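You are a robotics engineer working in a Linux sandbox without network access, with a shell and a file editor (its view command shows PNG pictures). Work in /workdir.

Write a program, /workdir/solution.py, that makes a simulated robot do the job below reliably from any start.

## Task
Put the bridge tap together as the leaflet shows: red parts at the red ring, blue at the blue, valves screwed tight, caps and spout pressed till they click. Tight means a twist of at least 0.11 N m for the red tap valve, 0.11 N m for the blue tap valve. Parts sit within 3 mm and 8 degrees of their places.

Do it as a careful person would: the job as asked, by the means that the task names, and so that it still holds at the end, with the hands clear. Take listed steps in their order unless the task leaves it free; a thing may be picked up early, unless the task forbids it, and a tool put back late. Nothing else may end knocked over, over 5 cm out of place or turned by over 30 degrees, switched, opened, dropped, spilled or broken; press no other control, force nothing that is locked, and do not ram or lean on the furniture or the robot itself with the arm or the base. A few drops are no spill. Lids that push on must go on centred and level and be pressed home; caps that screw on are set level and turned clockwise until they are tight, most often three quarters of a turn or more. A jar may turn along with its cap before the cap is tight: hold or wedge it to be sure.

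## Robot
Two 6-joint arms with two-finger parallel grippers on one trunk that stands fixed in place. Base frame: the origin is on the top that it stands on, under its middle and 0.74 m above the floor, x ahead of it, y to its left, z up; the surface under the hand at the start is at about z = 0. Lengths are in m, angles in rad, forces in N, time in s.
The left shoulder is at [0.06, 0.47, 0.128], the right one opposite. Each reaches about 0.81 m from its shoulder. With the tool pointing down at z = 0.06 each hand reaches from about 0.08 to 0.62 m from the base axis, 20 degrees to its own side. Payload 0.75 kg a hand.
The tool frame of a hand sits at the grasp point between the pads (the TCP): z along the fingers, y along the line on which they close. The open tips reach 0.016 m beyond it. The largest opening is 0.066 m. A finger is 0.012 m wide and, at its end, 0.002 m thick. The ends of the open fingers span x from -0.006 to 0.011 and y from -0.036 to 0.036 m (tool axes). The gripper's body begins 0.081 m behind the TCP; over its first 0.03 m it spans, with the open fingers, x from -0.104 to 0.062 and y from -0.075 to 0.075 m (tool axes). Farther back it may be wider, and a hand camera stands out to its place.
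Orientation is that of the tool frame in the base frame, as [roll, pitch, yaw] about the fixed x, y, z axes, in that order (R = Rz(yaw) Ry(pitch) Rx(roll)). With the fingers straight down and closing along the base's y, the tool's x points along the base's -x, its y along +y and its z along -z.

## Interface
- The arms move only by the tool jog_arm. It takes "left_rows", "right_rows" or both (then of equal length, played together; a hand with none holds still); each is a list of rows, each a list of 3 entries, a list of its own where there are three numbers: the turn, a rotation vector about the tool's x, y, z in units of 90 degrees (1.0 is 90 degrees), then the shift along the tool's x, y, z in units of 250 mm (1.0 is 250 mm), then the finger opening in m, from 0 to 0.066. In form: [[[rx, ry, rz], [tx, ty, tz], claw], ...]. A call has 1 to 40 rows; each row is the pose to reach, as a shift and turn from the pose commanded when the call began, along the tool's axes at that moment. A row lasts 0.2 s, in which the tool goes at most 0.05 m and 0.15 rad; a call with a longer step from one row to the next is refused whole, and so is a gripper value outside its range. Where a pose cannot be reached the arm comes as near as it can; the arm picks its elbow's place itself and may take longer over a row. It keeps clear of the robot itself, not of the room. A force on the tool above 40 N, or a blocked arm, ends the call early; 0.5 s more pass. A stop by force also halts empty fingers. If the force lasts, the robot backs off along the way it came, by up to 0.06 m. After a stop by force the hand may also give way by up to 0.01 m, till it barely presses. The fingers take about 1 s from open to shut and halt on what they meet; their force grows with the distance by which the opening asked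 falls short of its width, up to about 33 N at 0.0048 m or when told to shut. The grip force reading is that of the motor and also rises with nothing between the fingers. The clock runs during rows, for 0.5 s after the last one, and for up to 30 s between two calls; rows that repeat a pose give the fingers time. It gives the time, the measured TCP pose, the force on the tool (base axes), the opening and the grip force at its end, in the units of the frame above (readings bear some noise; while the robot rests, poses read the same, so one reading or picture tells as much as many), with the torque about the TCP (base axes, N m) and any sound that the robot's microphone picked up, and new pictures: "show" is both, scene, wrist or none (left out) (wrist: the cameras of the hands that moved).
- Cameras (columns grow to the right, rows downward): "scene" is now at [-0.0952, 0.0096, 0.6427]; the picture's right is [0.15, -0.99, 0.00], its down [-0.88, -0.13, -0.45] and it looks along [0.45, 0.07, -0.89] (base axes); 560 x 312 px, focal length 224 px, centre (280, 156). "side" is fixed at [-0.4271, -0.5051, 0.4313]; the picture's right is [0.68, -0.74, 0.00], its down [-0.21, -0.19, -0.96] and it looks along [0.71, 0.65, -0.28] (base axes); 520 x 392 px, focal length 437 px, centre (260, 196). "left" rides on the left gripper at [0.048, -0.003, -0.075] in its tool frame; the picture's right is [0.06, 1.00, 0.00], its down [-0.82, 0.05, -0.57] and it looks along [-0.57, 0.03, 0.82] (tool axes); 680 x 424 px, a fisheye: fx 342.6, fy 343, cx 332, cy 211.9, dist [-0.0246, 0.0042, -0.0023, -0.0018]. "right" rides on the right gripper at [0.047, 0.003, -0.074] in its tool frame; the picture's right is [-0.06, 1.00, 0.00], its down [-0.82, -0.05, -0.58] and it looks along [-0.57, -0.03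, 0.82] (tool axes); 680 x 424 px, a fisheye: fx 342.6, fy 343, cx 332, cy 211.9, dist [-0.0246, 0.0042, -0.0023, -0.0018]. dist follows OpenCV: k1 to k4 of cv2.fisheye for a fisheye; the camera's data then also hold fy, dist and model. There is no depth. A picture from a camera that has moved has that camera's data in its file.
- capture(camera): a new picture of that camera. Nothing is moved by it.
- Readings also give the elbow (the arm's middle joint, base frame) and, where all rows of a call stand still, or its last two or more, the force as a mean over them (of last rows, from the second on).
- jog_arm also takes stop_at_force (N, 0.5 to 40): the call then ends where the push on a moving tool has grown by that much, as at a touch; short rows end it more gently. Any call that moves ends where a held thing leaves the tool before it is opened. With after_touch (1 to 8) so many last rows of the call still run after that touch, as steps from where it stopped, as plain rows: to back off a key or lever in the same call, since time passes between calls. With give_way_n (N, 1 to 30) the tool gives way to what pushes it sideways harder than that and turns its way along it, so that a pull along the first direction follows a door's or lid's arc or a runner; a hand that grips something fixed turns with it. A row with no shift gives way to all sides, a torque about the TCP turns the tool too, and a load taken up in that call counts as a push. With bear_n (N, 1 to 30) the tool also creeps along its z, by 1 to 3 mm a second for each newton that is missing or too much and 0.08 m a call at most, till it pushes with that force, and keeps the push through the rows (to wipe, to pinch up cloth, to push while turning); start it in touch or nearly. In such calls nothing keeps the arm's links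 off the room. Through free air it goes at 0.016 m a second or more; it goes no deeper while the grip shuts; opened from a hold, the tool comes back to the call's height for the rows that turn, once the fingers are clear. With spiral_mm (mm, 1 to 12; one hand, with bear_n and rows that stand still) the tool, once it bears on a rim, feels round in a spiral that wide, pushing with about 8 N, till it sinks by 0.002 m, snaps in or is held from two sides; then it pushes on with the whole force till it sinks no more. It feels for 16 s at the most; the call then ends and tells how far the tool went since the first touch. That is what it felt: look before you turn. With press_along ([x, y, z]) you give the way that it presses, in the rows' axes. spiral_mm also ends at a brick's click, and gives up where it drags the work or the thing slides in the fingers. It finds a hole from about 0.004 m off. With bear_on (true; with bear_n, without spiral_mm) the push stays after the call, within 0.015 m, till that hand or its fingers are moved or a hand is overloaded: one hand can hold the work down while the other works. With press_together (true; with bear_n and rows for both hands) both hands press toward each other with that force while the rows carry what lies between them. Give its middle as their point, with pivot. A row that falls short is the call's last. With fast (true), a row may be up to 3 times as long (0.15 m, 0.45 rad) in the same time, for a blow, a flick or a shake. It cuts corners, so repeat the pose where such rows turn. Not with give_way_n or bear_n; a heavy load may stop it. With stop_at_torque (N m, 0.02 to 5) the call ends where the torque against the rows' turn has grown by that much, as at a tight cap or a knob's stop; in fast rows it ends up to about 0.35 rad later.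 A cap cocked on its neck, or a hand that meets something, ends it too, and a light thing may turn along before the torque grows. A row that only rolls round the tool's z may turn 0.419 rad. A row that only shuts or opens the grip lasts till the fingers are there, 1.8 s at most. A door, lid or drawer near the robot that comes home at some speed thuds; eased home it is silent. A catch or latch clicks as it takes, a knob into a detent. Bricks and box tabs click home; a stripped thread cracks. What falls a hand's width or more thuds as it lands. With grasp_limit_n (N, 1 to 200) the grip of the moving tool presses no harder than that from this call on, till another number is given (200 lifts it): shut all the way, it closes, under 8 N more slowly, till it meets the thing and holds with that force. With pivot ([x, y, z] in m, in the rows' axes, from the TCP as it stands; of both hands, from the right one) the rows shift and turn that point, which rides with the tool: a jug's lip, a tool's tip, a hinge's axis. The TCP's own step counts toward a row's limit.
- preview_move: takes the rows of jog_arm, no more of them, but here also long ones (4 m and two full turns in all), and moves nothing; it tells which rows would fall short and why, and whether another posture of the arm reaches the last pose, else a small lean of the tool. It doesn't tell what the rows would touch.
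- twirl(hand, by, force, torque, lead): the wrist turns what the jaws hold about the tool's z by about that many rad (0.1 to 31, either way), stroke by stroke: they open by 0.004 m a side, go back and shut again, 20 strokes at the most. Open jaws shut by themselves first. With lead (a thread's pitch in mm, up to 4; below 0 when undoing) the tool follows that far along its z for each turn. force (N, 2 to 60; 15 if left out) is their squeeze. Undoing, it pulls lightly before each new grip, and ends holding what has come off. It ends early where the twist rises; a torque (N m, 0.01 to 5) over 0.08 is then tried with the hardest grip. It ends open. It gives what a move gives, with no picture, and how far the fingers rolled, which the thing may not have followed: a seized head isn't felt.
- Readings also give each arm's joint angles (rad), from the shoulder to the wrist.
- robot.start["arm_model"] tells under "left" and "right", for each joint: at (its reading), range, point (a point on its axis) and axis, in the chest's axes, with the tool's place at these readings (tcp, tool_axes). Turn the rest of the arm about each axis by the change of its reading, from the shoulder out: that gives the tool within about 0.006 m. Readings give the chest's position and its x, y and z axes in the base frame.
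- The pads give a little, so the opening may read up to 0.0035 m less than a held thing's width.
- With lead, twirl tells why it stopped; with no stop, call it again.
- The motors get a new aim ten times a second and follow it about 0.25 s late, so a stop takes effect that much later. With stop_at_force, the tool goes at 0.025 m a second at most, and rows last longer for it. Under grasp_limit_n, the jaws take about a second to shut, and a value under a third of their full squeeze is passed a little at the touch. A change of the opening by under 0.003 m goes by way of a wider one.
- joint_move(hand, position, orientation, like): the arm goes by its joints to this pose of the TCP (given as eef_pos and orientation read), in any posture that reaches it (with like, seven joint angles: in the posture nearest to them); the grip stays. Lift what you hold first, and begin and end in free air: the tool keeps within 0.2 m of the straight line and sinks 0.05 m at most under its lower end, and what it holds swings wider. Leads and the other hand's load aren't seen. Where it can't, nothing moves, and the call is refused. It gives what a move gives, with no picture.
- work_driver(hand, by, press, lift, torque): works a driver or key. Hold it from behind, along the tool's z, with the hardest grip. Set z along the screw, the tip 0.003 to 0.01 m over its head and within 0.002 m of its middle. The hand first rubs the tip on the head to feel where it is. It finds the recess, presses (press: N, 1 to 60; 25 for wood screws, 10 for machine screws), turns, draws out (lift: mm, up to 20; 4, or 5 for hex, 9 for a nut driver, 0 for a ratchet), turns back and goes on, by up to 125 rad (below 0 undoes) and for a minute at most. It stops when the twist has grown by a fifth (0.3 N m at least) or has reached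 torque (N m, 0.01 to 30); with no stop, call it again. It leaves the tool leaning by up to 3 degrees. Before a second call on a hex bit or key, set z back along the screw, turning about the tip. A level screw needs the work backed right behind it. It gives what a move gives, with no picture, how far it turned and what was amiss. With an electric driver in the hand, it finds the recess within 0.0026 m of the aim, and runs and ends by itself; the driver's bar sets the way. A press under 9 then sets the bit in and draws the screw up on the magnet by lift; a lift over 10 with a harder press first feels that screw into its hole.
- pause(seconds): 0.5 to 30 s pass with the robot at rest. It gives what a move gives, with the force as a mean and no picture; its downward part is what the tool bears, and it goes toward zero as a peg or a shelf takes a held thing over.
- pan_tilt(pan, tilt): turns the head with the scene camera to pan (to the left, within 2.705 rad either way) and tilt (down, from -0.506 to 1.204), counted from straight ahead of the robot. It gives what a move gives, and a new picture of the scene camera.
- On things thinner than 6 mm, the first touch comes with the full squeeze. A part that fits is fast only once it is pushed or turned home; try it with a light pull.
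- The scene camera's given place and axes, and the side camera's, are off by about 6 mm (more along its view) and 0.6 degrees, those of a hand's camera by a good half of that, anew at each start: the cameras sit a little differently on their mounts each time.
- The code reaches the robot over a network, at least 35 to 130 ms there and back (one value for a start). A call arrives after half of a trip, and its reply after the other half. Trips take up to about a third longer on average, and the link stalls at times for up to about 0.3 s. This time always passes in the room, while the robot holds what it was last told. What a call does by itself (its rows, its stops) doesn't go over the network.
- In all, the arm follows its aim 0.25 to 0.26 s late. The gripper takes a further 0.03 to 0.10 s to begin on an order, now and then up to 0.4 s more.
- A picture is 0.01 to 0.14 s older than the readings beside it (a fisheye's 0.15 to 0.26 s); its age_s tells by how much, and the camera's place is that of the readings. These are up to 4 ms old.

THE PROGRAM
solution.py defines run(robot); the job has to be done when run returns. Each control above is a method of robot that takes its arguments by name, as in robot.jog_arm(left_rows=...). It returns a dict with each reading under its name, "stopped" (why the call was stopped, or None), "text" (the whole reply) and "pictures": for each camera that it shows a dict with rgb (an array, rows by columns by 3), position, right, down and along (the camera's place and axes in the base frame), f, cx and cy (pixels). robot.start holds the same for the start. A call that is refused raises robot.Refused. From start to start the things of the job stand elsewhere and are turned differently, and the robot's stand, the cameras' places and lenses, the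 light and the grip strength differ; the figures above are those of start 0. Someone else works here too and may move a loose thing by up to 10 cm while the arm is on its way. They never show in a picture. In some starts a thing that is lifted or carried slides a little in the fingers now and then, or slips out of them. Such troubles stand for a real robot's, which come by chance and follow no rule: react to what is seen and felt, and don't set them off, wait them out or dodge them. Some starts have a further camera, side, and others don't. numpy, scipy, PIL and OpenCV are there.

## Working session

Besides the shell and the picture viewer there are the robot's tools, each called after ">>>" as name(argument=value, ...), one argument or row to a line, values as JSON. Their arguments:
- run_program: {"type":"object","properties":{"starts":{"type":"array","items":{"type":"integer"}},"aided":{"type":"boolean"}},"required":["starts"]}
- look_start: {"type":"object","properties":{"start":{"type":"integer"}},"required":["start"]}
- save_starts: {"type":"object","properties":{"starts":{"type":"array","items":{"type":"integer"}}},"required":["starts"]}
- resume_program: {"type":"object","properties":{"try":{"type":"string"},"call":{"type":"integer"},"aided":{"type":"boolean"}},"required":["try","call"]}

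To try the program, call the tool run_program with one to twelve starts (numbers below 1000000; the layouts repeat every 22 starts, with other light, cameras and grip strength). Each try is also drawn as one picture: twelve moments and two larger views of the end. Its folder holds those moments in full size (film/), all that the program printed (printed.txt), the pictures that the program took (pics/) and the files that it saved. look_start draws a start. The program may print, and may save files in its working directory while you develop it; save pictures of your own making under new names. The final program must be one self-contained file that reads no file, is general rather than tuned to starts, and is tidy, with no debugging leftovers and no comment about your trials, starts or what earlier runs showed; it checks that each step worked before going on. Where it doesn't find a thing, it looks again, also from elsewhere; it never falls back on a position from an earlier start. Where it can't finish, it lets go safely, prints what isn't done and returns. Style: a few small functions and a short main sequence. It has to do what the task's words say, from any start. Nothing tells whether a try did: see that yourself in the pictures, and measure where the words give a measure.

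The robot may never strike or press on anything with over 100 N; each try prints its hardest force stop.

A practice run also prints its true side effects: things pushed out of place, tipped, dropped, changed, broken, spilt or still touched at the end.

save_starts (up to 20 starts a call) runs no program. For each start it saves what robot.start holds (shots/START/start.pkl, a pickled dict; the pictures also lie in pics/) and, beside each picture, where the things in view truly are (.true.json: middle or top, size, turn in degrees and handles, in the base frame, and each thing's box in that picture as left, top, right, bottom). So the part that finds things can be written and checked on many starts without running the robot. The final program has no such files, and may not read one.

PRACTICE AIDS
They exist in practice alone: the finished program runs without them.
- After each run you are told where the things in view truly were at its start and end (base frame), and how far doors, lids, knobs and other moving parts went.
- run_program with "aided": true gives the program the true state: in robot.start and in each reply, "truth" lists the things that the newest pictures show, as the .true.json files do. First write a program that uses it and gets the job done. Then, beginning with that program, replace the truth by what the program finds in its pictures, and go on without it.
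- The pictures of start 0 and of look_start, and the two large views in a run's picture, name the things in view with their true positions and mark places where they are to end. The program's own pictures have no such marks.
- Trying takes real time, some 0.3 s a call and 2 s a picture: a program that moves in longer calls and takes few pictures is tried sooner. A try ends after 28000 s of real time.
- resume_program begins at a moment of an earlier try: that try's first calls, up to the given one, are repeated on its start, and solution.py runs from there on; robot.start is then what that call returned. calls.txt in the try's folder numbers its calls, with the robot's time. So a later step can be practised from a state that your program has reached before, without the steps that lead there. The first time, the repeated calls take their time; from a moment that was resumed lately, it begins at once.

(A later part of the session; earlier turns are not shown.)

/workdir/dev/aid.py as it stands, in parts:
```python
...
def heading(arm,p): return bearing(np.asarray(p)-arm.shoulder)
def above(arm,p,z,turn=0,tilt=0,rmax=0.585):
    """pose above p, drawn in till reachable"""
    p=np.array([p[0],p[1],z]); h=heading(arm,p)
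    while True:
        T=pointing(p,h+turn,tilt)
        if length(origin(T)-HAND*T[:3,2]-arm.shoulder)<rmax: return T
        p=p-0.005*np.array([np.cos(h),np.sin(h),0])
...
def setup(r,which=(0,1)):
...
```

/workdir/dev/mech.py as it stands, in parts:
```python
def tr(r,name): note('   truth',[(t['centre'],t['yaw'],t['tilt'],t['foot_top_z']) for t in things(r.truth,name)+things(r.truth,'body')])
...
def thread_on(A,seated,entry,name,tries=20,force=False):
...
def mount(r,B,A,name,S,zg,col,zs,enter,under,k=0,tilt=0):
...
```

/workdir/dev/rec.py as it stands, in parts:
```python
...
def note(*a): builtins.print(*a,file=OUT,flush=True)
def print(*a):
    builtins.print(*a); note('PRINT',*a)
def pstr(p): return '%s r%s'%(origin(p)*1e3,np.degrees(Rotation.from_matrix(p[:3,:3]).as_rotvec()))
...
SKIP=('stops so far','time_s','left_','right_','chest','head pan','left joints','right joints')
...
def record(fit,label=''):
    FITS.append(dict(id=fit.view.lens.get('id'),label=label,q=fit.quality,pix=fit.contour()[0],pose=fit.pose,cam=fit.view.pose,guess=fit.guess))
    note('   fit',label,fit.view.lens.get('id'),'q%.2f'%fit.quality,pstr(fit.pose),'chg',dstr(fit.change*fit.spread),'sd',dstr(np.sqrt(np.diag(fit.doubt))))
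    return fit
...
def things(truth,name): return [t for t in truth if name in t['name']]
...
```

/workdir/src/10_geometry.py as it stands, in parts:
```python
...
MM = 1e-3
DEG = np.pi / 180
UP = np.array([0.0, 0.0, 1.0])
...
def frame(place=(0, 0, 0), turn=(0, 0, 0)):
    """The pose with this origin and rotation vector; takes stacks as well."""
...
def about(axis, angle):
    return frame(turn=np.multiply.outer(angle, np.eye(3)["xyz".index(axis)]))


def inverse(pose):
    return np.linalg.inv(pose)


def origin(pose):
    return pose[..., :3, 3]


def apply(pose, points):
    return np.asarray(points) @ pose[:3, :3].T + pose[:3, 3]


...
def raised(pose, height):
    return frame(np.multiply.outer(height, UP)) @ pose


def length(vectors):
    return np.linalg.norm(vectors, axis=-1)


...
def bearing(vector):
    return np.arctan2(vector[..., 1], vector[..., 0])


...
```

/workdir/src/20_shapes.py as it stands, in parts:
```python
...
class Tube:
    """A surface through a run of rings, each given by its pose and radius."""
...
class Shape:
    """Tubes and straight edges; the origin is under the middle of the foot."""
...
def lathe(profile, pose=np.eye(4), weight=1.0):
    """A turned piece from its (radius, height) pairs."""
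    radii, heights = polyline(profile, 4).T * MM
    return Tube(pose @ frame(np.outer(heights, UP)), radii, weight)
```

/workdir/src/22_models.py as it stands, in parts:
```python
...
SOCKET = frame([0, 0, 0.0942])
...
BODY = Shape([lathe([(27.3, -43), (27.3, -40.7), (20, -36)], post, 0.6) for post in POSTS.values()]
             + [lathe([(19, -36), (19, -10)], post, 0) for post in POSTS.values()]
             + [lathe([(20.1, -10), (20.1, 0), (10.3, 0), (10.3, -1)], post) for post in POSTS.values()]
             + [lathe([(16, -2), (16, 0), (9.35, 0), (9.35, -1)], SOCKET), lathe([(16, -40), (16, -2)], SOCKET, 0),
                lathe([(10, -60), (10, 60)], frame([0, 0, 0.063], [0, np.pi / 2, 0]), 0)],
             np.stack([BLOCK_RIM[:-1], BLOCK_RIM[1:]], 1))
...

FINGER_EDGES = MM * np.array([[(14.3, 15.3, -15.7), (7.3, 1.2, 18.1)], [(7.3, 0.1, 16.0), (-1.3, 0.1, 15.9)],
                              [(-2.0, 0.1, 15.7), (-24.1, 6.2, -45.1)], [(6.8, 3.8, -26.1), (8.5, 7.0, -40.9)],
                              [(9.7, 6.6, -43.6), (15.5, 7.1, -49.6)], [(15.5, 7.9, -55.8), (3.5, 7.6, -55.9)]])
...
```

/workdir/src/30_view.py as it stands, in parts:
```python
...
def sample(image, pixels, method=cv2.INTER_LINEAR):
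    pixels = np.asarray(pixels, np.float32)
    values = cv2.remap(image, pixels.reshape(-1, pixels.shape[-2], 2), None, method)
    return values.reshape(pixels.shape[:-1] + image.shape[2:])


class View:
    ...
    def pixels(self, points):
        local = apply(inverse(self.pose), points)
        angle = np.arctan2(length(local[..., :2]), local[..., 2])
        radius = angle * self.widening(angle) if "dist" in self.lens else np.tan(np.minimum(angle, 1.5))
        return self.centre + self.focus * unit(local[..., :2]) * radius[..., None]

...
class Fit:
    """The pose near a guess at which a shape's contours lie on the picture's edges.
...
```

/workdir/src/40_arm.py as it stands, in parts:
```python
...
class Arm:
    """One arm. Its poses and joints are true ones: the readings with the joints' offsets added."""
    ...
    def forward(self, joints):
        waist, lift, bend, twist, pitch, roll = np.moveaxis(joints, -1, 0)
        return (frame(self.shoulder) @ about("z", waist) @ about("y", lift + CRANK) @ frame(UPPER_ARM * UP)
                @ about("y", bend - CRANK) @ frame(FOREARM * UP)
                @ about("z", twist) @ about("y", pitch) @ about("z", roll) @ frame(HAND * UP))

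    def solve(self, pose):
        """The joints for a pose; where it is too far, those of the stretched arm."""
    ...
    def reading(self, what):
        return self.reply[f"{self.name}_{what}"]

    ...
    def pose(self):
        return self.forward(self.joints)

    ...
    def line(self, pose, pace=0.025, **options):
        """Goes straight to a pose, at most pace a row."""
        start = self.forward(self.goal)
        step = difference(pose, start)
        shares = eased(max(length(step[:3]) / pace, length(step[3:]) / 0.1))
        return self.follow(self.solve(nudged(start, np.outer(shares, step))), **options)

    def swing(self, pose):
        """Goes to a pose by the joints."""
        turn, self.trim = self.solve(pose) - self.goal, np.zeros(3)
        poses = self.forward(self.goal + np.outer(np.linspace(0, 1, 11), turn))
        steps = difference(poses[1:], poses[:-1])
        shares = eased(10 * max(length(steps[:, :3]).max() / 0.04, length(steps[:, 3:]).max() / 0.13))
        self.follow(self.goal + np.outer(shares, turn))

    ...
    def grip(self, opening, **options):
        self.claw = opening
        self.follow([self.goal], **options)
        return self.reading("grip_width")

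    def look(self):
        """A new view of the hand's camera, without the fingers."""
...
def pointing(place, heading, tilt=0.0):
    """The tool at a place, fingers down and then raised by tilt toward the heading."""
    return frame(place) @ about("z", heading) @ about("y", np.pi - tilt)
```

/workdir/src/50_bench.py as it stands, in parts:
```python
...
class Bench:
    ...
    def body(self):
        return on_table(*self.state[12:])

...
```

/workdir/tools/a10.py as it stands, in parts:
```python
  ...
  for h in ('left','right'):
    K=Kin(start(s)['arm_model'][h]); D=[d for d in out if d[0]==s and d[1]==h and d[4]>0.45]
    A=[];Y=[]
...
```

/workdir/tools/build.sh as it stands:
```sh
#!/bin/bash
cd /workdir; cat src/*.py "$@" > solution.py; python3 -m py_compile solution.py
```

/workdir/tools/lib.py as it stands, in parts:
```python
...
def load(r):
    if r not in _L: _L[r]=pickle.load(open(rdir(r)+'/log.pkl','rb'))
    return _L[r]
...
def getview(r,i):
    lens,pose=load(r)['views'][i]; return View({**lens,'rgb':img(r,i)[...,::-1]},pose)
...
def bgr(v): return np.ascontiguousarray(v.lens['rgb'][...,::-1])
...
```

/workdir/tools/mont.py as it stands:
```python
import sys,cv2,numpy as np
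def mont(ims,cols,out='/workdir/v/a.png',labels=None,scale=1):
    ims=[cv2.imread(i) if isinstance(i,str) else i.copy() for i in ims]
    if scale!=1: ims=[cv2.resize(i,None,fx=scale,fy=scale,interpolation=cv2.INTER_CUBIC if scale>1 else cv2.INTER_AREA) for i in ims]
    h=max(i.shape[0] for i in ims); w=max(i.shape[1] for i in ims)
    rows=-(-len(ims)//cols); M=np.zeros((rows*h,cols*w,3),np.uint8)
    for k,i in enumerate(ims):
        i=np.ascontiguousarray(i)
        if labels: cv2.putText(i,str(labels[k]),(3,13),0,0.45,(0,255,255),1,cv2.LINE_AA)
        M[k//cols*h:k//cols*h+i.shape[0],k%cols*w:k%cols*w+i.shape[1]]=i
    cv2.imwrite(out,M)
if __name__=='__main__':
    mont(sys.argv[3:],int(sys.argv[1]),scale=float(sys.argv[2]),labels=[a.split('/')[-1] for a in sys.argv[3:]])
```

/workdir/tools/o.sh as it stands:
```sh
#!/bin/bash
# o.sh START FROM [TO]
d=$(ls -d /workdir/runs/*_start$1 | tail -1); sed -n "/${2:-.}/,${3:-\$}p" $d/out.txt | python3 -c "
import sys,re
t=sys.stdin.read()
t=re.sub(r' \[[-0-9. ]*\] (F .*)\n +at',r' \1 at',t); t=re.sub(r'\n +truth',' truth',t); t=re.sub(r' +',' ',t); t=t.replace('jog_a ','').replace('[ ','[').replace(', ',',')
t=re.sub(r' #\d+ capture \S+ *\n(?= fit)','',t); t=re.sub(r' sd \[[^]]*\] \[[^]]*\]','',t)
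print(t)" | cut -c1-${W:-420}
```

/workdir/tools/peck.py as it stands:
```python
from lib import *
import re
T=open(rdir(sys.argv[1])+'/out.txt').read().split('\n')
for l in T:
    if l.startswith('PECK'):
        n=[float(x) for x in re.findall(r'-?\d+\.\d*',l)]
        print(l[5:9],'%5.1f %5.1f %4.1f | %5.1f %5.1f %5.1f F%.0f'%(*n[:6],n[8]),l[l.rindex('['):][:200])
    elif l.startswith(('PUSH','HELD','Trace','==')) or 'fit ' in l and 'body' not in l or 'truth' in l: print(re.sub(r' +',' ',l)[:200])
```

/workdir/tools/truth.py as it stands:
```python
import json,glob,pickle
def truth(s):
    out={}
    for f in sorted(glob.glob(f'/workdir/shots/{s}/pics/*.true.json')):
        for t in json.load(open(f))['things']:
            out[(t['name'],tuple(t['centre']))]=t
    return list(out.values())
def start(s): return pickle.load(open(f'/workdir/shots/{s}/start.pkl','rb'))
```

View /workdir/v/a.png

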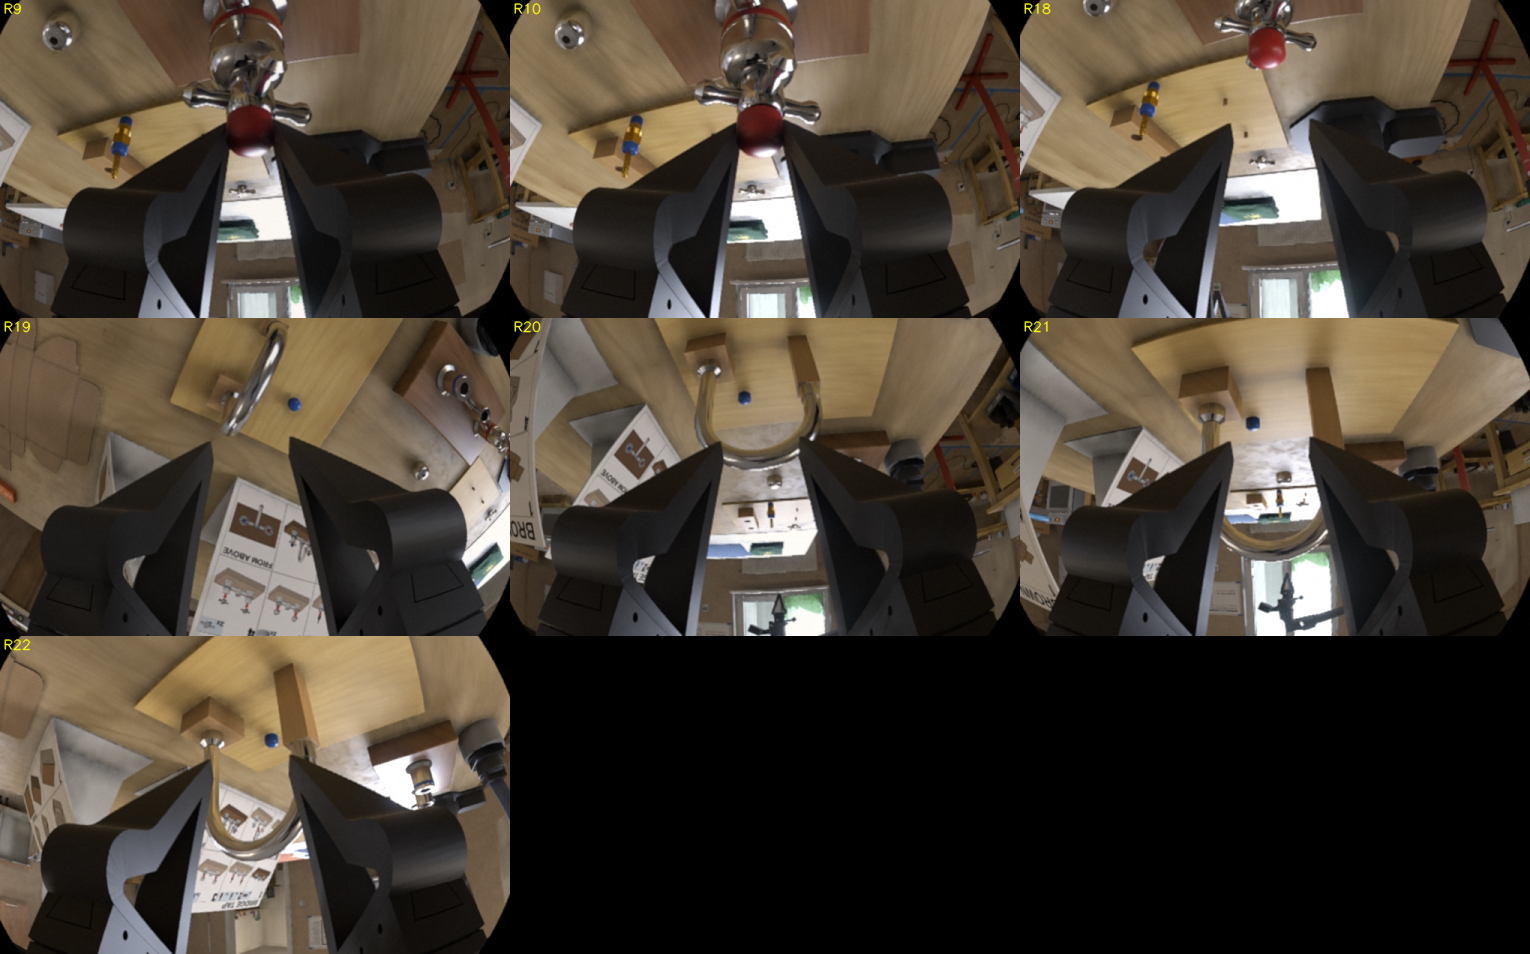

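```bash
cd /workdir && sed -i 's|,${3:-\\$}p"|,/${3:-^cpu}/p"|' tools/o.sh; W=170 tools/o.sh 0 'fit stack R8' 'capture ..R10' | sed 's/,(\[0.146.*//' ; echo ....;  W=170 tools/o.sh 0 'capture ..R15' 'capture ..R19' | grep -v PUSH| sed 's/,(\[0.146.*//'
```

```text
 fit stack R8 q0.46 [142.6 130.9 86.9] r[-0.1 -0.3 -117.1] chg [-1. -1.3 0.7] [0.2 -0.2 4.5]
seated tool [141.8 127.5 153.3] r[-103.2 118.2 25.4]
 #171 t326 r 4 F [-2.2,-17.5,-3.7] Tz -0.01 w17.8 33.0 at [141.8 127.1 172.5] err [0. -0.4 -0.8]
 #172 t327 r 4 F [-1.2,-16.6,-3.4] Tz -0.02 w17.8 33.0 at [141.8 127.3 172.6] err [0.1 -0.4 -0.7]
 #173 t329 r 5 F [1.8,7.5,5.0] Tz 0.01 w17.8 33.0 at [141.8 127.1 165.4] err [0.1 -0.6 -4. ]
 #174 t331 r 6 F [0.9,0.8,3.9] Tz 0.0 w17.8 32.9 at [141.6 126.9 160.3] err [-0.1 -0.8 -3.1]
 #175 t332 r 4 F [0.5,7.5,5.7] Tz -0.02 w17.8 33.1 at [141.9 128.2 159.6] err [0.2 0.5 -0.7]
 #176 t334 r 5 F [1.1,7.6,5.5] Tz 0.04 w17.8 33.2 at [142.2 129.1 158. ] err [0.5 1.4 0.6]
 #177 t335 r 4 F [2.4,10.6,4.8] Tz 0.02 w17.8 32.5 at [142.4 129.1 154.2] err [0.7 1.4 -0.2]
 #178 t337 r 4 F [2.0,9.1,6.7] Tz 0.04 w17.8 33.1 ['heard: snap'] at [142.6 129.8 152.9] err [0.9 2.1 1.6]
PECK red index [-0.1 0.2 0. ] [0.8 2.3 -8.4] [2.0,9.1,6.7] ['heard: snap']
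 #179 capture ['R9'] truth [([0.142,0.129,0.14],134.0,0,[0.132,0.148])
 #180 t339 r 6 F [-0.2,1.9,-7.2] Tz 0.0 w17.8 32.8 ['heard: pop'] at [141.8 127.2 171.9] err [0.1 0. -1.4]
 #181 t340 r 5 F [3.8,21.6,3.6] Tz 0.02 w17.8 32.6 at [141.7 126. 169.7] err [0. -1.2 0.4]
 #182 t342 r 6 F [2.4,10.7,5.5] Tz 0.02 w17.8 33.4 at [141.7 127.2 168.8] err [0. 0. 5.4]
 #183 t344 r 5 F [2.0,11.5,4.6] Tz 0.01 w17.8 32.9 at [141.9 126.9 163.9] err [0.2 -0.2 3.5]
 #184 t345 r 5 F [1.0,1.3,3.1] Tz 0.0 w17.8 32.4 at [142. 126.9 162.2] err [0.3 -0.3 4.9]
 #185 t347 r 5 F [-0.5,-8.3,2.9] Tz -0.02 w17.8 33.2 at [142.2 127.1 159.9] err [0.5 -0.1 5.6]
 #186 t348 r 4 F [0.6,-0.5,2.9] Tz -0.01 w17.8 33.0 at [142. 128.5 155.1] err [0.3 1.3 3.7]
PECK red index [-0.1 -0.3 0. ] [0.2 1. -6.3] [0.6,-0.5,2.9] []
 #187 capture ['R10'] 

....
 #224 capture ['R15'] truth [([0.143,0.127,0.146],135.0,0,[0.138,0.154])
 #225 t404 r 6 F [-1.5,-16.1,-5.9] Tz 0.01 w17.8 33.2 at [140.3 128.5 172.4] err [1. 1.3 -0.9]
 #226 t405 r 5 F [1.1,2.3,4.6] Tz 0.02 w17.8 33.0 at [140.1 128.2 170.3] err [0.9 1.1 1. ]
 #227 t407 r 6 F [0.1,1.5,5.3] Tz 0.0 w17.8 32.9 at [139.4 127. 160.2] err [0.2 -0.2 -3.2]
 #228 t409 r 4 F [1.7,14.8,10.0] Tz -0.02 w17.8 32.9 at [139.7 128.1 159.9] err [0.4 0.9 -0.4]
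 #229 t410 r 5 F [3.1,15.2,11.0] Tz 0.02 w17.8 32.5 at [140. 129.1 159.6] err [0.7 1.9 2.2]
 #230 t412 r 4 F [-0.1,6.6,5.3] Tz 0.01 w17.8 32.6 at [141.7 128.4 156.4] err [2.5 1.2 2. ]
 #231 t413 r 5 F [2.4,8.7,4.9] Tz 0.01 w17.8 32.8 ['heard: snap'] at [141.8 128.6 153.5] err [2.6 1.5 2.1]
PECK red index [-2.6 -0.4 0. ] [0. 1.1 -7.9] [2.4,8.7,4.9] ['heard: snap']
 #232 capture ['R16'] truth [([0.141,0.128,0.14],134.0,1,[0.132,0.148])
 #233 t415 r 4 F [-0.4,-5.8,-4.2] Tz 0.02 w17.8 32.7 at [141.9 129. 153.1] err [2.7 1.9 -0.3]
 #234 t416 r 5 F [2.5,14.2,11.9] Tz -0.01 w17.8 32.6 at [142. 129.1 153.1] err [2.8 2. 3.8]
 #235 t418 r 5 F [2.3,11.7,13.3] Tz 0.02 w17.8 33.0 at [142. 129.1 153.1] err [2.8 1.9 7.8]
 #236 t420 r 5 F [1.7,6.7,16.0] Tz -0.01 w17.8 33.0 at [142. 129.1 153.1] err [2.8 1.9 11.7]
 #237 t421 r 5 F [1.2,4.7,18.2] Tz -0.03 w17.8 33.1 at [142.1 129.1 153.1] err [2.9 1.9 15.8]
 #238 t423 r 4 F [0.7,0.1,19.5] Tz -0.03 w17.8 32.5 at [142.2 129.2 152.9] err [3. 2.1 19.6]
 #239 t424 r 5 F [-0.1,0.0,24.5] Tz -0.06 w17.8 32.9 at [142.3 129.2 153. ] err [3.1 2.1 24.6]
 #240 capture ['R17'] truth [([0.142,0.128,0.14],137.0,1,[0.132,0.148])
 #241 t426 r 4 F [0.8,13.5,-0.8] Tz 0.0 w17.8 33.1 ['heard: pop'] at [142.1 129.8 154.8] err [-0.2 0.6 1.8]
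 #242 t428 r 1 F [0.2,-2.0,-0.6] Tz -0.01 w32.8 0.0 at [142.1 129.8 155. ] err [-0.2 0.6 2. ]
 #243 t430 r 6 F [-2.0,-10.7,-5.7] Tz -0.02 w32.8 0.1 at [141.9 129.9 203.5] err [-0.2 0.2 -1.5]
 #244 capture ['R18'] truth [([0.142,0.128,0.141],137.0,0,[0.134,0.149])
 #245 t431 r 4 F [-4.3,-21.5,-9.7] Tz -0.03 w32.8 0.0 at [140.4 124.7 238.1] err [-0.8 -0.3 -1.9]
{'name': 'swan neck spout','centre': [0.325,-0.292,0.102],'size': [0.028,0.135,0.176],'yaw': -87.0,'tilt': 0,'foot_top_z': [0.014,0.19]}
 #246 t436 r 18 F [8.7,6.7,6.1] Tz -0.05 w32.8 0.0 at [323.9 -291.4 300.6] err [-1.1 0.6 0.6]
 #247 capture ['R19'] 
```

```bash
cd /workdir && cat > tools/j.py <<'E'
from lib import *
def track(r,name):
    L=load(r)['log']
    class R: start=L[0][2]
    A=Arm(R,name); aim=A.read_pose; out=[]
    for i,(n,k,o) in enumerate(L):
        if n=='joint_move' and k['hand']==name: aim=frame(k['position'],Rotation.from_euler('xyz',k['orientation']).as_rotvec()); rows=[aim]
        elif n=='jog_arm' and name+'_rows' in k:
            rows=[aim@frame(np.array(t)*.25,np.array(w)*np.pi/2) for w,t,c in k[name+'_rows']]; aim=rows[-1]
        else:
            if o.get('stopped'): A.reply=o; aim=A.read_pose
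            continue
        A.reply=o; out.append((i,o['time_s'],A.solve(np.array(rows)),A.solve(A.read_pose),np.array(o[name+'_joint angles']),np.array(o[name+'_force']),o.get('stopped')))
        if o.get('stopped') or 'out of reach' in o['text']: aim=A.read_pose
    return out
if __name__=='__main__':
    T=track(sys.argv[1],sys.argv[2]); p=None
    for i,t,c,q,j,F,s in T:
        if int(sys.argv[3])<=i<=int(sys.argv[4]): print(i,'q',(q[1:3]).round(2),'dcmd',((c[-1]-p[0])*1e3).round(0),'dq',((q-p[1])*1e3).round(0),'q-cmd',((q-c[-1])*1e3).round(0))
        p=c[-1],q
E
cd tools; python3 j.py 0 right 171 200 | sed 's/\. / /g;s/\.\]/]/g'
```

```text
171 q [0.56 1.02] dcmd [  3  29 -30  -5  10   2] dq [ 1 12 -4  2 -4 -4] q-cmd [-2  2 25  2 -9 -0]
172 q [0.57 1.02] dcmd [ 0  1 -1 -0  0  0] dq [ 0  2 -3 -1  3  1] q-cmd [-2  3 23  1 -6  0]
173 q [0.57 1.03] dcmd [  0   0  27  -0 -13   0] dq [-0  7  9  0 -6  2] q-cmd [-2 10  4  1  1  2]
174 q [0.57 1.05] dcmd [  0   2  16  -0 -18   0] dq [  0  -2  20  -0 -21   1] q-cmd [-2  7  8  1 -1  2]
175 q [0.57 1.05] dcmd [  0   1   9  -0 -10   0] dq [ -0  -0   5   0 -13  -0] q-cmd [-2  6  4  1 -4  2]
176 q [0.57 1.06] dcmd [  0   1   9  -0 -10   0] dq [ -0  -0   8   0 -13  -0] q-cmd [-2  5  3  1 -8  2]
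177 q [0.57 1.07] dcmd [ 0  1  9 -0 -9  0] dq [ -0   1  11   0 -12  -0] q-cmd [ -3   6   5   1 -11   1]
178 q [0.57 1.08] dcmd [ 0  1  9 -0 -9  0] dq [  0  -0   6  -2 -11   4] q-cmd [ -2   5   2  -0 -12   5]
180 q [0.57 1.02] dcmd [ -0 -37 -78   0  69  -0] dq [  1  -6 -57  -0  75  -6] q-cmd [-1 36 23 -1 -7 -1]
181 q [0.56 1.03] dcmd [ -0   2  27  -0 -13   0] dq [-1 -4 13  3 -7 -2] q-cmd [-2 31  9  2 -1 -3]
182 q [0.56 1.04] dcmd [  0   9  14  -0 -17   0] dq [  1  -2   9  -3 -16   4] q-cmd [-1 20  4 -0  1  1]
183 q [0.56 1.06] dcmd [ -0   5   9  -0 -10   0] dq [ -0  -0  17   0 -17  -0] q-cmd [-2 15 11 -0 -6  1]
184 q [0.56 1.06] dcmd [ -0   6   9  -0 -10   0] dq [ 1  1  2 -4 -2  3] q-cmd [-1 11  5 -4  2  3]
185 q [0.56 1.07] dcmd [-0  7  9 -0 -9  0] dq [-0  2  5  0 -7 -0] q-cmd [-1  5  1 -4  4  3]
186 q [0.57 1.08] dcmd [-0  8  9 -0 -9  0] dq [ -0   5   9   2 -17  -1] q-cmd [-1  2  1 -2 -3  2]
188 q [0.57 1.01] dcmd [  0 -36 -77  -0  69   0] dq [  0   0 -66   1  74   1] q-cmd [-1 38 12 -0  2  3]
189 q [0.56 1.03] dcmd [ -0   2  27  -0 -13   0] dq [  0  -4  17  -0 -11   0] q-cmd [-1 33  1 -0  4  3]
190 q [0.57 1.05] dcmd [ -0   6  19   0 -20  -0] dq [  0   0  27  -1 -24   1] q-cmd [-1 27  9 -2  0  4]
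191 q [0.56 1.06] dcmd [ -0   5   9  -0 -10   0] dq [-0 -2  3  1 -8 -1] q-cmd [-1 21  3 -1  2  3]
192 q [0.56 1.06] dcmd [ -0   6   9  -0 -10   0] dq [  0   1   7  -0 -13   0] q-cmd [-1 16  1 -1 -1  4]
193 q [0.56 1.08] dcmd [-0  7  9 -0 -9  0] dq [ -1  -2  12  -1 -18  -0] q-cmd [ -2   7   5  -1 -10   3]
194 q [0.57 1.08] dcmd [-0  8  9 -0 -9  0] dq [ 0  3  3 -0 -4  0] q-cmd [-2  2 -0 -1 -5  3]
196 q [0.57 1.01] dcmd [  1 -35 -80  -1  70   1] dq [  3   1 -67  -2  76  -2] q-cmd [ 0 38 13 -3  1 -0]
197 q [0.56 1.03] dcmd [ -0   2  27  -0 -13   0] dq [ 1 -3 14  0 -9  3] q-cmd [ 1 33 -1 -2  6  3]
198 q [0.56 1.06] dcmd [ -1   6  20   1 -20  -1] dq [ -1   0  30   2 -30  -1] q-cmd [ 1 27 10 -0 -5  3]
199 q [0.56 1.06] dcmd [  0   5   9  -0 -10   0] dq [-0 -1  6  0 -3 -0] q-cmd [ 1 21  7 -0  2  2]
200 q [0.56 1.07] dcmd [  0   6   9  -0 -10   0] dq [ -0  -1   5   1 -13  -1] q-cmd [ 1 15  3  0 -2  1]
```

```bash
cd /workdir && grep -ho "heard: [a-z ,]*" runs/*/out.txt | sort | uniq -c; cat > tools/c2.py <<'E'
from lib import *
ims=[]
for i in ('R20','R21','R22'):
    v=getview('016_',i); k=3.4
    P=frame([0.3785+.004,-0.2892+.003,0.014],np.radians(-87)*UP)
    Y,Z=np.meshgrid(np.arange(-125*k,25*k)/k,np.arange(190*k,-10*k,-1)/k)
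    im=sample(bgr(v),v.pixels(apply(P,MM*np.dstack([0*Y,Y,Z]))),cv2.INTER_CUBIC); im=(255*(im/255.)**.8).astype(np.uint8); g=im.copy()
    for x in range(-120,30,10): cv2.line(g,(int((x+125)*k),0),(int((x+125)*k),999),(0,255,0),1)
    for z in range(0,190,10): cv2.line(g,(0,int((190-z)*k)),(999,int((190-z)*k)),(0,255,0),1)
    im=cv2.addWeighted(im,.8,g,.2,0)
    for z in range(0,190,10): cv2.putText(im,str(z),(200,int((190-z)*k)),0,.4,(0,255,255),1)
    ims.append(im)
mont(ims,3)
E
cd tools; python3 c2.py
```

```text
      2 heard: pop
      4 heard: snap
```

View /workdir/v/a.png

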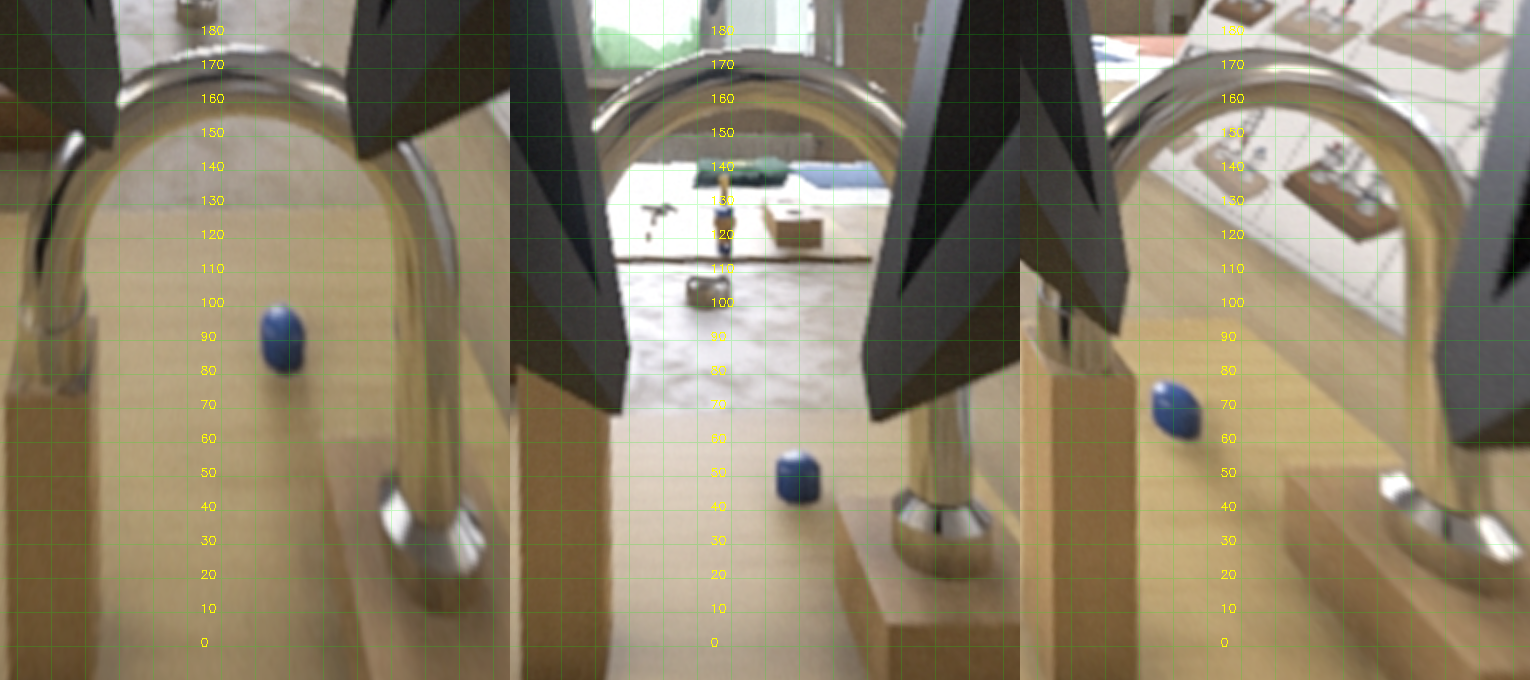

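```bash
cd /workdir && cat > tools/c3.py <<'E'
from lib import *
from truth import *
R=np.array([.06,-.47]);L=np.array([.06,.47])
for s in range(22):
    T=truth(s); b=[t for t in T if 'tap body' in t['name']][0]; sp=[t for t in T if 'spout' in t['name']]
    c=np.array(b['centre'][:2]); o='%2d body %4d %4d yaw %4d dR %.2f hR %3d dL %.2f'%(s,*c*1e3,b['yaw'],length(c-R),bearing(c-R)/DEG,length(c-L))
    if sp:
        t=sp[0]; y=np.radians(t['yaw']); f=np.array(t['centre'][:2])+.0535*np.array([-np.sin(y),np.cos(y)]); o+=' | foot %4d %4d yaw %4d tilt %d z %s dR %.2f h %3d'%(*f*1e3,t['yaw'],t['tilt'],t['foot_top_z'],length(f-R),bearing(f-R)/DEG)
    print(o)
E
cd tools; python3 c3.py; python3 - <<'E'
import sys; sys.path.insert(0,'/workdir/tools')
from mont import mont
mont([f'/workdir/shots/{s}/pics/000_scene.png' for s in range(1,13)],3,labels=list(range(1,13)),scale=.92)
E
```

```text
 0 body  146   53 yaw  -87 dR 0.53 hR  80 dL 0.43 | foot  378 -289 yaw  -87 tilt 0 z [0.014, 0.19] dR 0.37 h  29
 1 body  284  -45 yaw -171 dR 0.48 hR  62 dL 0.56 | foot  384 -383 yaw -102 tilt 0 z [0.014, 0.19] dR 0.34 h  14
 2 body  278  -64 yaw  -24 dR 0.46 hR  61 dL 0.58 | foot  420 -375 yaw  -90 tilt 0 z [0.014, 0.19] dR 0.37 h  14
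 3 body  274   48 yaw   -2 dR 0.56 hR  67 dL 0.47 | foot  345 -256 yaw  -84 tilt 0 z [0.014, 0.19] dR 0.36 h  36
 4 body  275  -27 yaw -140 dR 0.49 hR  64 dL 0.54 | foot  391 -368 yaw  -86 tilt 0 z [0.014, 0.19] dR 0.35 h  17
 5 body  256  -34 yaw  -94 dR 0.48 hR  65 dL 0.54 | foot  381 -401 yaw  -98 tilt 0 z [0.014, 0.19] dR 0.33 h  12
 6 body  285  -12 yaw  -93 dR 0.51 hR  63 dL 0.53 | foot  377 -405 yaw  -97 tilt 0 z [0.014, 0.19] dR 0.32 h  11
 7 body  213   30 yaw  117 dR 0.52 hR  72 dL 0.47 | foot  391 -330 yaw  -79 tilt 0 z [0.014, 0.19] dR 0.36 h  22
 8 body  244  -30 yaw -152 dR 0.48 hR  67 dL 0.53 | foot  420 -375 yaw  -90 tilt 0 z [0.014, 0.19] dR 0.37 h  14
 9 body  224  -26 yaw -149 dR 0.47 hR  69 dL 0.52 | foot  438 -418 yaw  -88 tilt 0 z [0.014, 0.19] dR 0.38 h   7
10 body  276  -27 yaw  -26 dR 0.49 hR  64 dL 0.54 | foot  404 -414 yaw  -93 tilt 0 z [0.014, 0.19] dR 0.35 h   9
11 body  297  110 yaw  -85 dR 0.63 hR  67 dL 0.43 | foot  410 -215 yaw  -85 tilt 0 z [0.014, 0.19] dR 0.43 h  36
12 body  258   84 yaw   31 dR 0.59 hR  70 dL 0.43 | foot  397 -281 yaw  -97 tilt 0 z [0.014, 0.19] dR 0.39 h  29
13 body  263  -34 yaw -122 dR 0.48 hR  65 dL 0.54 | foot  376 -426 yaw  -98 tilt 0 z [0.014, 0.19] dR 0.32 h   7
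14 body  236   90 yaw  173 dR 0.59 hR  72 dL 0.42 | foot  361 -229 yaw  -88 tilt 0 z [0.014, 0.19] dR 0.39 h  38
15 body  249  109 yaw  -91 dR 0.61 hR  71 dL 0.41 | foot  378 -278 yaw  -99 tilt 0 z [0.014, 0.19] dR 0.37 h  31
16 body  231  -33 yaw  -10 dR 0.47 hR  68 dL 0.53 | foot  412 -404 yaw  -92 tilt 0 z [0.014, 0.19] dR 0.36 h  10
17 body  189  203 yaw -157 dR 0.69 hR  79 dL 0.30 | foot  401 -161 yaw  -82 tilt 0 z [0.014, 0.19] dR 0.46 h  42
18 body  258  -10 yaw -156 dR 0.50 hR  66 dL 0.52 | foot  408 -326 yaw  -88 tilt 0 z [0.014, 0.19] dR 0.38 h  22
19 body  244   63 yaw  -33 dR 0.56 hR  70 dL 0.45 | foot  389 -270 yaw  -90 tilt 0 z [0.014, 0.19] dR 0.39 h  31
20 body  230  -33 yaw  176 dR 0.47 hR  68 dL 0.53 | foot  357 -338 yaw  -92 tilt 0 z [0.014, 0.19] dR 0.33 h  23
21 body  249  -28 yaw   80 dR 0.48 hR  66 dL 0.53 | foot  380 -359 yaw  -89 tilt 0 z [0.014, 0.19] dR 0.34 h  19
```

View /workdir/v/a.png

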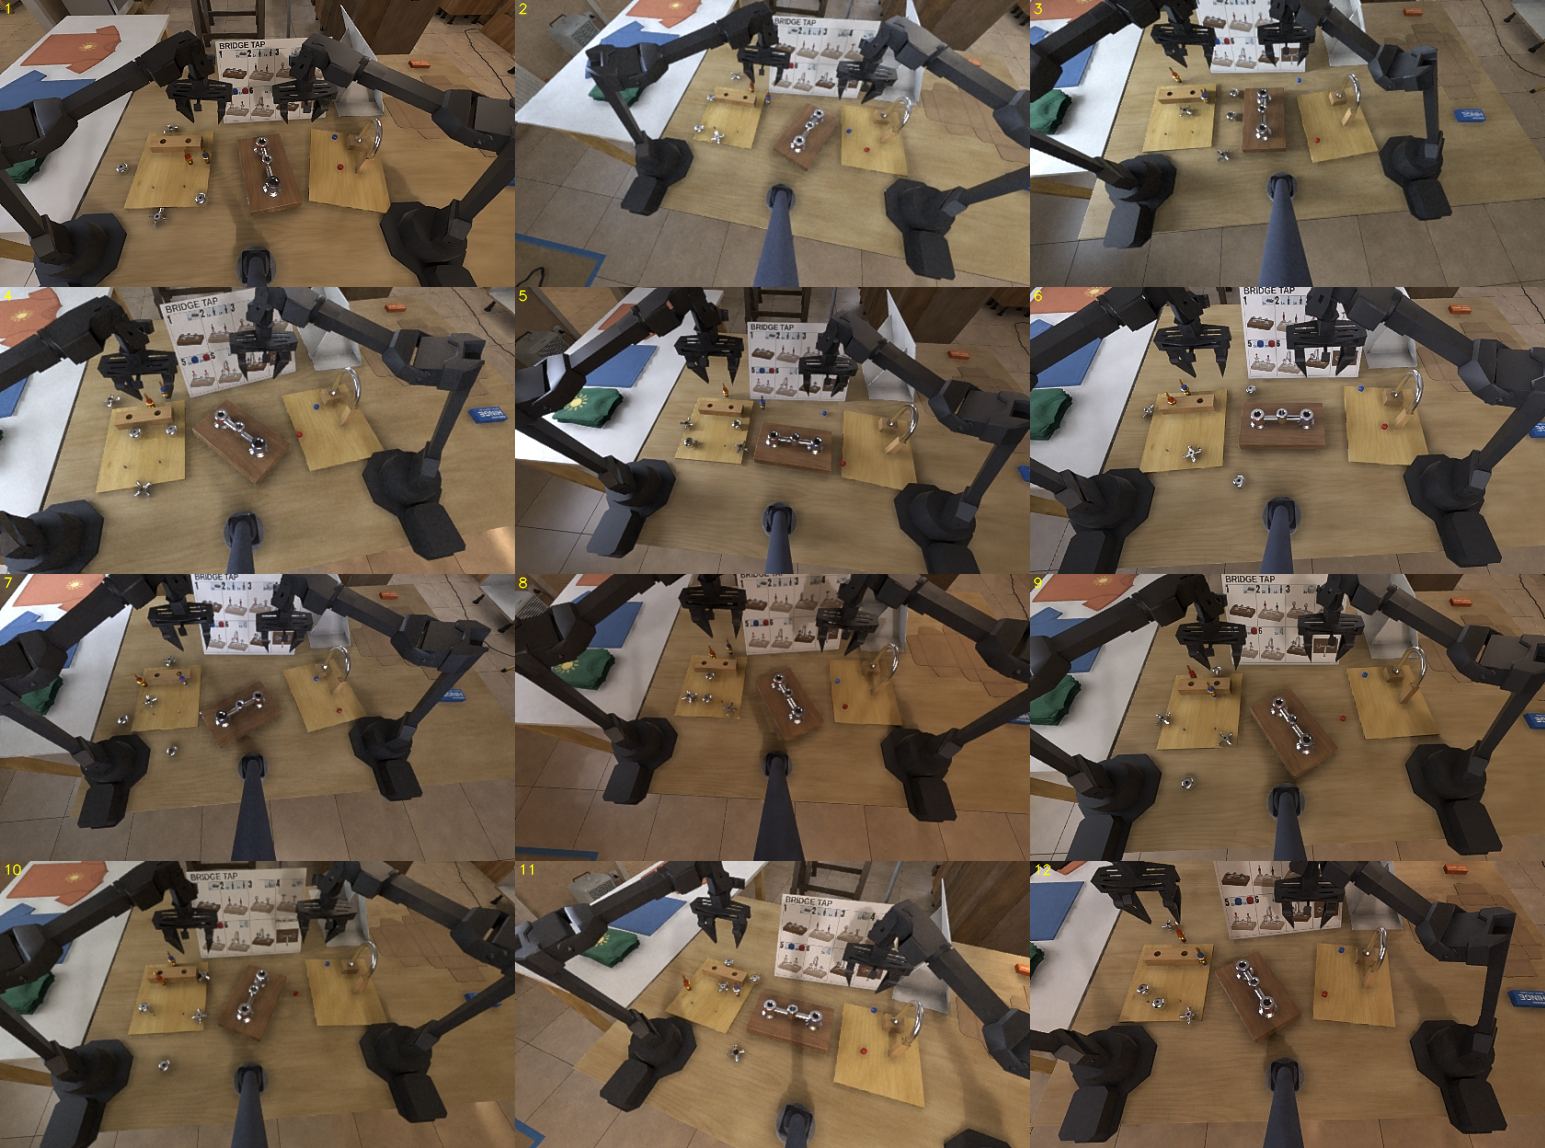

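```bash
cd /workdir && python3 - <<'E'
s=open('src/22_models.py').read()
s=s.replace("\nFINGER_EDGES","""ARCH = frame([0, -0.055, 0.112]) @ about("x", np.linspace(0, np.pi, 40)) @ frame([0, 0.055, 0])
SPOUT = Shape([lathe([(0, 0), (8, 0), (9, 1), (9, 29), (14, 29), (14, 38), (9, 44)], weight=2), lathe([(9, 44), (9, 112)]),
               Tube(ARCH, np.full(len(ARCH), 0.009)), lathe([(9, 0), (9, 7), (10.5, 7), (10.5, 26), (0, 26)], ARCH[-1])])

FINGER_EDGES""",1)
open('src/22_models.py','w').write(s)
import pickle
st=pickle.load(open('shots/0/start.pkl','rb')); print([ (j['range']) for j in st['arm_model']['left']['joints']] if 'joints' in st['arm_model']['left'] else st['arm_model']['left'])
E
cat > dev/e9.py <<'E'

def main(r):
    B=setup(r,(0,1)); L,R=B.arms; A=R
    t=things(B.truth,'spout')[0]; y=np.radians(t['yaw']); P=frame([*t['centre'][:2],0.014],y*UP)@frame([0,0.0535,0])
    far=length((origin(B.body)-R.shoulder)[:2])>0.5
    g=pointing(0.095*UP,np.pi,0.95)@frame([-0.0025,0,-0.004]) if far else pointing(0.112*UP,-np.pi/2,0)@frame([-0.0025,0,0])
    R.swing(above(R,origin(P),0.3))
    for a in (2.6,3.4):
        R.swing(P@pointing(0.1*UP,a,0.4)@frame([0.03,0,-0.2])); P=record(Fit(R.look(),SPOUT,P,(5,5,2,1,1,3)),'spout').pose
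    R.swing(above(R,origin(P),0.3)); R.swing(P@g@frame([0,0,-0.11])); 
    P=record(Fit(R.look(),SPOUT,P,(3,3,2,1,1,2)),'spout').pose
    R.line(P@g@frame([0,0,-0.03])); R.line(P@g); R.grip(0); R.look(); tr(r,'spout')
    R.line(raised(P@g,0.04),0.005); R.line(raised(P@g,0.11))
    f=record(Fit(A.look(),SPOUT,A.pose@inverse(g),(2,1,2,2,3,2),pivot=A.pose),'held'); tr(r,'spout'); held=A.mount@inverse(f.view.pose)@f.pose
    seat=SOCKET@frame(-0.029*UP); G=B.body@seat@inverse(held)
    R.swing(raised(G,0.055)); R.line(raised(G,0.042)); R.look(); tr(r,'spout')
    c=origin(B.body@SOCKET); h=heading(L,c)
    for a in (-0.6,0.6):
        L.swing(pointing(c,h+a,0.6)@frame([0.06,0,-0.13])); v=L.look()
        b=record(Fit(v,BODY,B.body,(4,4,4,1,1,1)),'body'); s=record(Fit(v,SPOUT,R.pose@held,(5,5,4,2,2,2)),'spout'); note('REL',pstr(inverse(b.pose@seat)@s.pose),'own',pstr(inverse(B.body@seat)@R.pose@held))
    H=thread_on(A,G,0.029,'spout',tries=30); L.look(); tr(r,'spout')
    for z in np.arange(0.015,-0.03,-0.004):
        A.line(raised(H,z),0.004); note('PUSH %.3f'%z,(origin(A.pose)-origin(G))*1e3,A.reading('force'),[l for l in A.reply['text'].split('\n') if not l.startswith(SKIP)])
        if 'heard' in A.reply['text']: break
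    L.look(); tr(r,'spout')
    S=B.body@seat; H=A.forward(A.goal)
    for a in (-.1,-.2,-.3,-.4):
        A.line(S@about('z',a)@inverse(S)@H); L.look(); tr(r,'spout'); note('PUSH turn',A.reading('ft_torque'),A.reading('force'))
    A.grip(0.05); A.line(A.pose@frame([0,0,-0.1])); L.look(); tr(r,'spout')
E
tools/build.sh dev/rec.py dev/aid.py dev/mech.py dev/e9.py; sed -i "s/('PUSH','HELD'/('PUSH','REL','HELD'/" tools/peck.py
```

```text
{'at': [0.56741, -0.07802, 0.0, 1.32889, 0.00035, 1.90258, 0.56618], 'range': [[-3.05433, 3.05433], [-1.81514, 1.22173], [0.0, 0.0], [0.03491, 3.10669], [-3.05433, 3.05433], [-1.8326, 2.19911], [-3.05433, 3.05433]], 'point': [[0.06, 0.47, -0.048], [0.06, 0.47, 0.0], [0.06, 0.47, 0.0], [0.0903, 0.4507, 0.3038], [0.2504, 0.3486, 0.3667], [0.3305, 0.2976, 0.3981], [0.3294, 0.2982, 0.2934]], 'axis': [[0.0, 0.0, -1.0], [0.5374, 0.8433, 0.0], [0.0, 0.0, 0.0], [0.5374, 0.8433, 0.0], [-0.8005, 0.5102, -0.3146], [0.5375, 0.8432, -0.0003], [0.0101, -0.0061, 0.9999]], 'slides': [False, False, False, False, False, False, False], 'tcp': [0.3286, 0.2988, 0.1984], 'tool_axes': [[-1.0, 0.0006, 0.0093], [0.0006, 1.0, 0.0061], [-0.0093, 0.0061, -0.9999]]}
```

>>> run_program(
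  starts=[0,20],
  aided=true,
)

```text
start 0: the program ran to its end; ended at 186 s after 110 calls; force stops 0; side effects: none; picture: runs/017_start0/film.png
truly, at the start (base frame, m): bridge tap body middle [0.146, 0.053, 0.047], turned -87.0 degrees; valve shroud middle [0.224, 0.405, 0.022], turned -171.0 degrees; cross head middle [0.395, 0.165, 0.01], turned -121.0 degrees; valve shroud middle [0.309, 0.101, 0.013], turned 78.0 degrees; cross head middle [0.239, 0.546, 0.01], turned 67.0 degrees; red tap valve middle [0.463, 0.338, 0.05], turned 130.0 degrees; red index cap middle [0.273, -0.093, 0.008], turned 113.0 degrees; blue tap valve middle [0.324, 0.258, 0.05], turned 72.0 degrees; blue index cap middle [0.346, -0.204, 0.017], turned 106.0 degrees; swan neck spout middle [0.325, -0.292, 0.102], turned -87.0 degrees; bridge tap parts board middle [0.325, 0.375, 0.021], turned -90.0 degrees; bridge tap parts board middle [0.281, -0.254, 0.05], turned -87.0 degrees; bridge tap leaflet middle [0.607, 0.0, 0.133], turned -90.0 degrees
truly, at the end (base frame, m): bridge tap body middle [0.146, 0.053, 0.047], turned -87.0 degrees; valve shroud middle [0.224, 0.405, 0.022], turned -171.0 degrees; cross head middle [0.395, 0.165, 0.01], turned -121.0 degrees; valve shroud middle [0.309, 0.101, 0.013], turned 78.0 degrees; cross head middle [0.239, 0.546, 0.01], turned 67.0 degrees; red tap valve middle [0.463, 0.338, 0.05], turned 130.0 degrees; red index cap middle [0.273, -0.093, 0.008], turned 113.0 degrees; blue tap valve middle [0.324, 0.258, 0.05], turned 72.0 degrees; blue index cap middle [0.346, -0.204, 0.017], turned 106.0 degrees; swan neck spout middle [0.079, 0.064, 0.056], turned -168.0 degrees; bridge tap parts board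 middle [0.281, -0.254, 0.05], turned -87.0 degrees; bridge tap parts board middle [0.325, 0.375, 0.021], turned -90.0 degrees
truly, parts that move: brown spares box left lid wing turns from 90 (shut) to 0 (open) degrees: 0 at the start, 0 to 0 on the way, 0 at the end; brown spares box tuck flap turns from 90 (shut) to 0 (open) degrees: -0 at the start, -0 to -0 on the way, -0 at the end; brown spares box left back ear turns from 90 (shut) to 0 (open) degrees: 0 at the start, 0 to 0 on the way, 0 at the end; brown spares box lid turns from 90 (shut) to 0 (open) degrees: -0 at the start, -0 to -0 on the way, -0 at the end

start 20: the program ran to its end; ended at 179 s after 106 calls; force stops 0; side effects: none; picture: runs/017_start20/film.png
truly, at the start (base frame, m): bridge tap body middle [0.23, -0.033, 0.047], turned 176.0 degrees; valve shroud middle [0.205, 0.357, 0.022], turned 130.0 degrees; cross head middle [0.087, 0.331, 0.01], turned 119.0 degrees; valve shroud middle [0.26, 0.106, 0.013], turned -108.0 degrees; cross head middle [0.163, 0.115, 0.01], turned -155.0 degrees; red tap valve middle [0.306, 0.424, 0.05], turned -77.0 degrees; red index cap middle [0.174, -0.2, 0.017], turned -33.0 degrees; blue tap valve middle [0.318, 0.275, 0.052], turned -16.0 degrees; blue index cap middle [0.412, -0.111, 0.008], turned -116.0 degrees; swan neck spout middle [0.304, -0.337, 0.102], turned -92.0 degrees; bridge tap leaflet middle [0.577, -0.015, 0.133], turned -84.0 degrees; bridge tap parts board middle [0.275, 0.325, 0.021], turned -90.0 degrees; bridge tap parts board middle [0.264, -0.295, 0.05], turned -92.0 degrees
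truly, at the end (base frame, m): bridge tap body middle [0.23, -0.033, 0.047], turned 176.0 degrees; valve shroud middle [0.205, 0.357, 0.022], turned 130.0 degrees; cross head middle [0.087, 0.331, 0.01], turned 119.0 degrees; valve shroud middle [0.26, 0.106, 0.013], turned -108.0 degrees; cross head middle [0.163, 0.115, 0.01], turned -155.0 degrees; red tap valve middle [0.306, 0.424, 0.05], turned -77.0 degrees; red index cap middle [0.174, -0.2, 0.017], turned -33.0 degrees; blue tap valve middle [0.318, 0.275, 0.052], turned -16.0 degrees; blue index cap middle [0.412, -0.111, 0.008], turned -116.0 degrees; swan neck spout middle [0.245, -0.061, 0.057], turned -157.0 degrees; bridge tap parts board middle [0.275, 0.325, 0.021], turned -90.0 degrees; bridge tap parts board middle [0.264, -0.295, 0.05], turned -92.0 degrees; bridge tap leaflet middle [0.577, -0.015, 0.133], turned -84.0 degrees
truly, parts that move: brown spares box left lid wing turns from 90 (shut) to 0 (open) degrees: 0 at the start, 0 to 0 on the way, 0 at the end; brown spares box tuck flap turns from 90 (shut) to 0 (open) degrees: -0 at the start, -0 to -0 on the way, -0 at the end; brown spares box lid turns from 90 (shut) to 0 (open) degrees: -0 at the start, -0 to -0 on the way, -0 at the end; brown spares box left back ear turns from 90 (shut) to 0 (open) degrees: 0 at the start, 0 to 0 on the way, 0 at the end
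```

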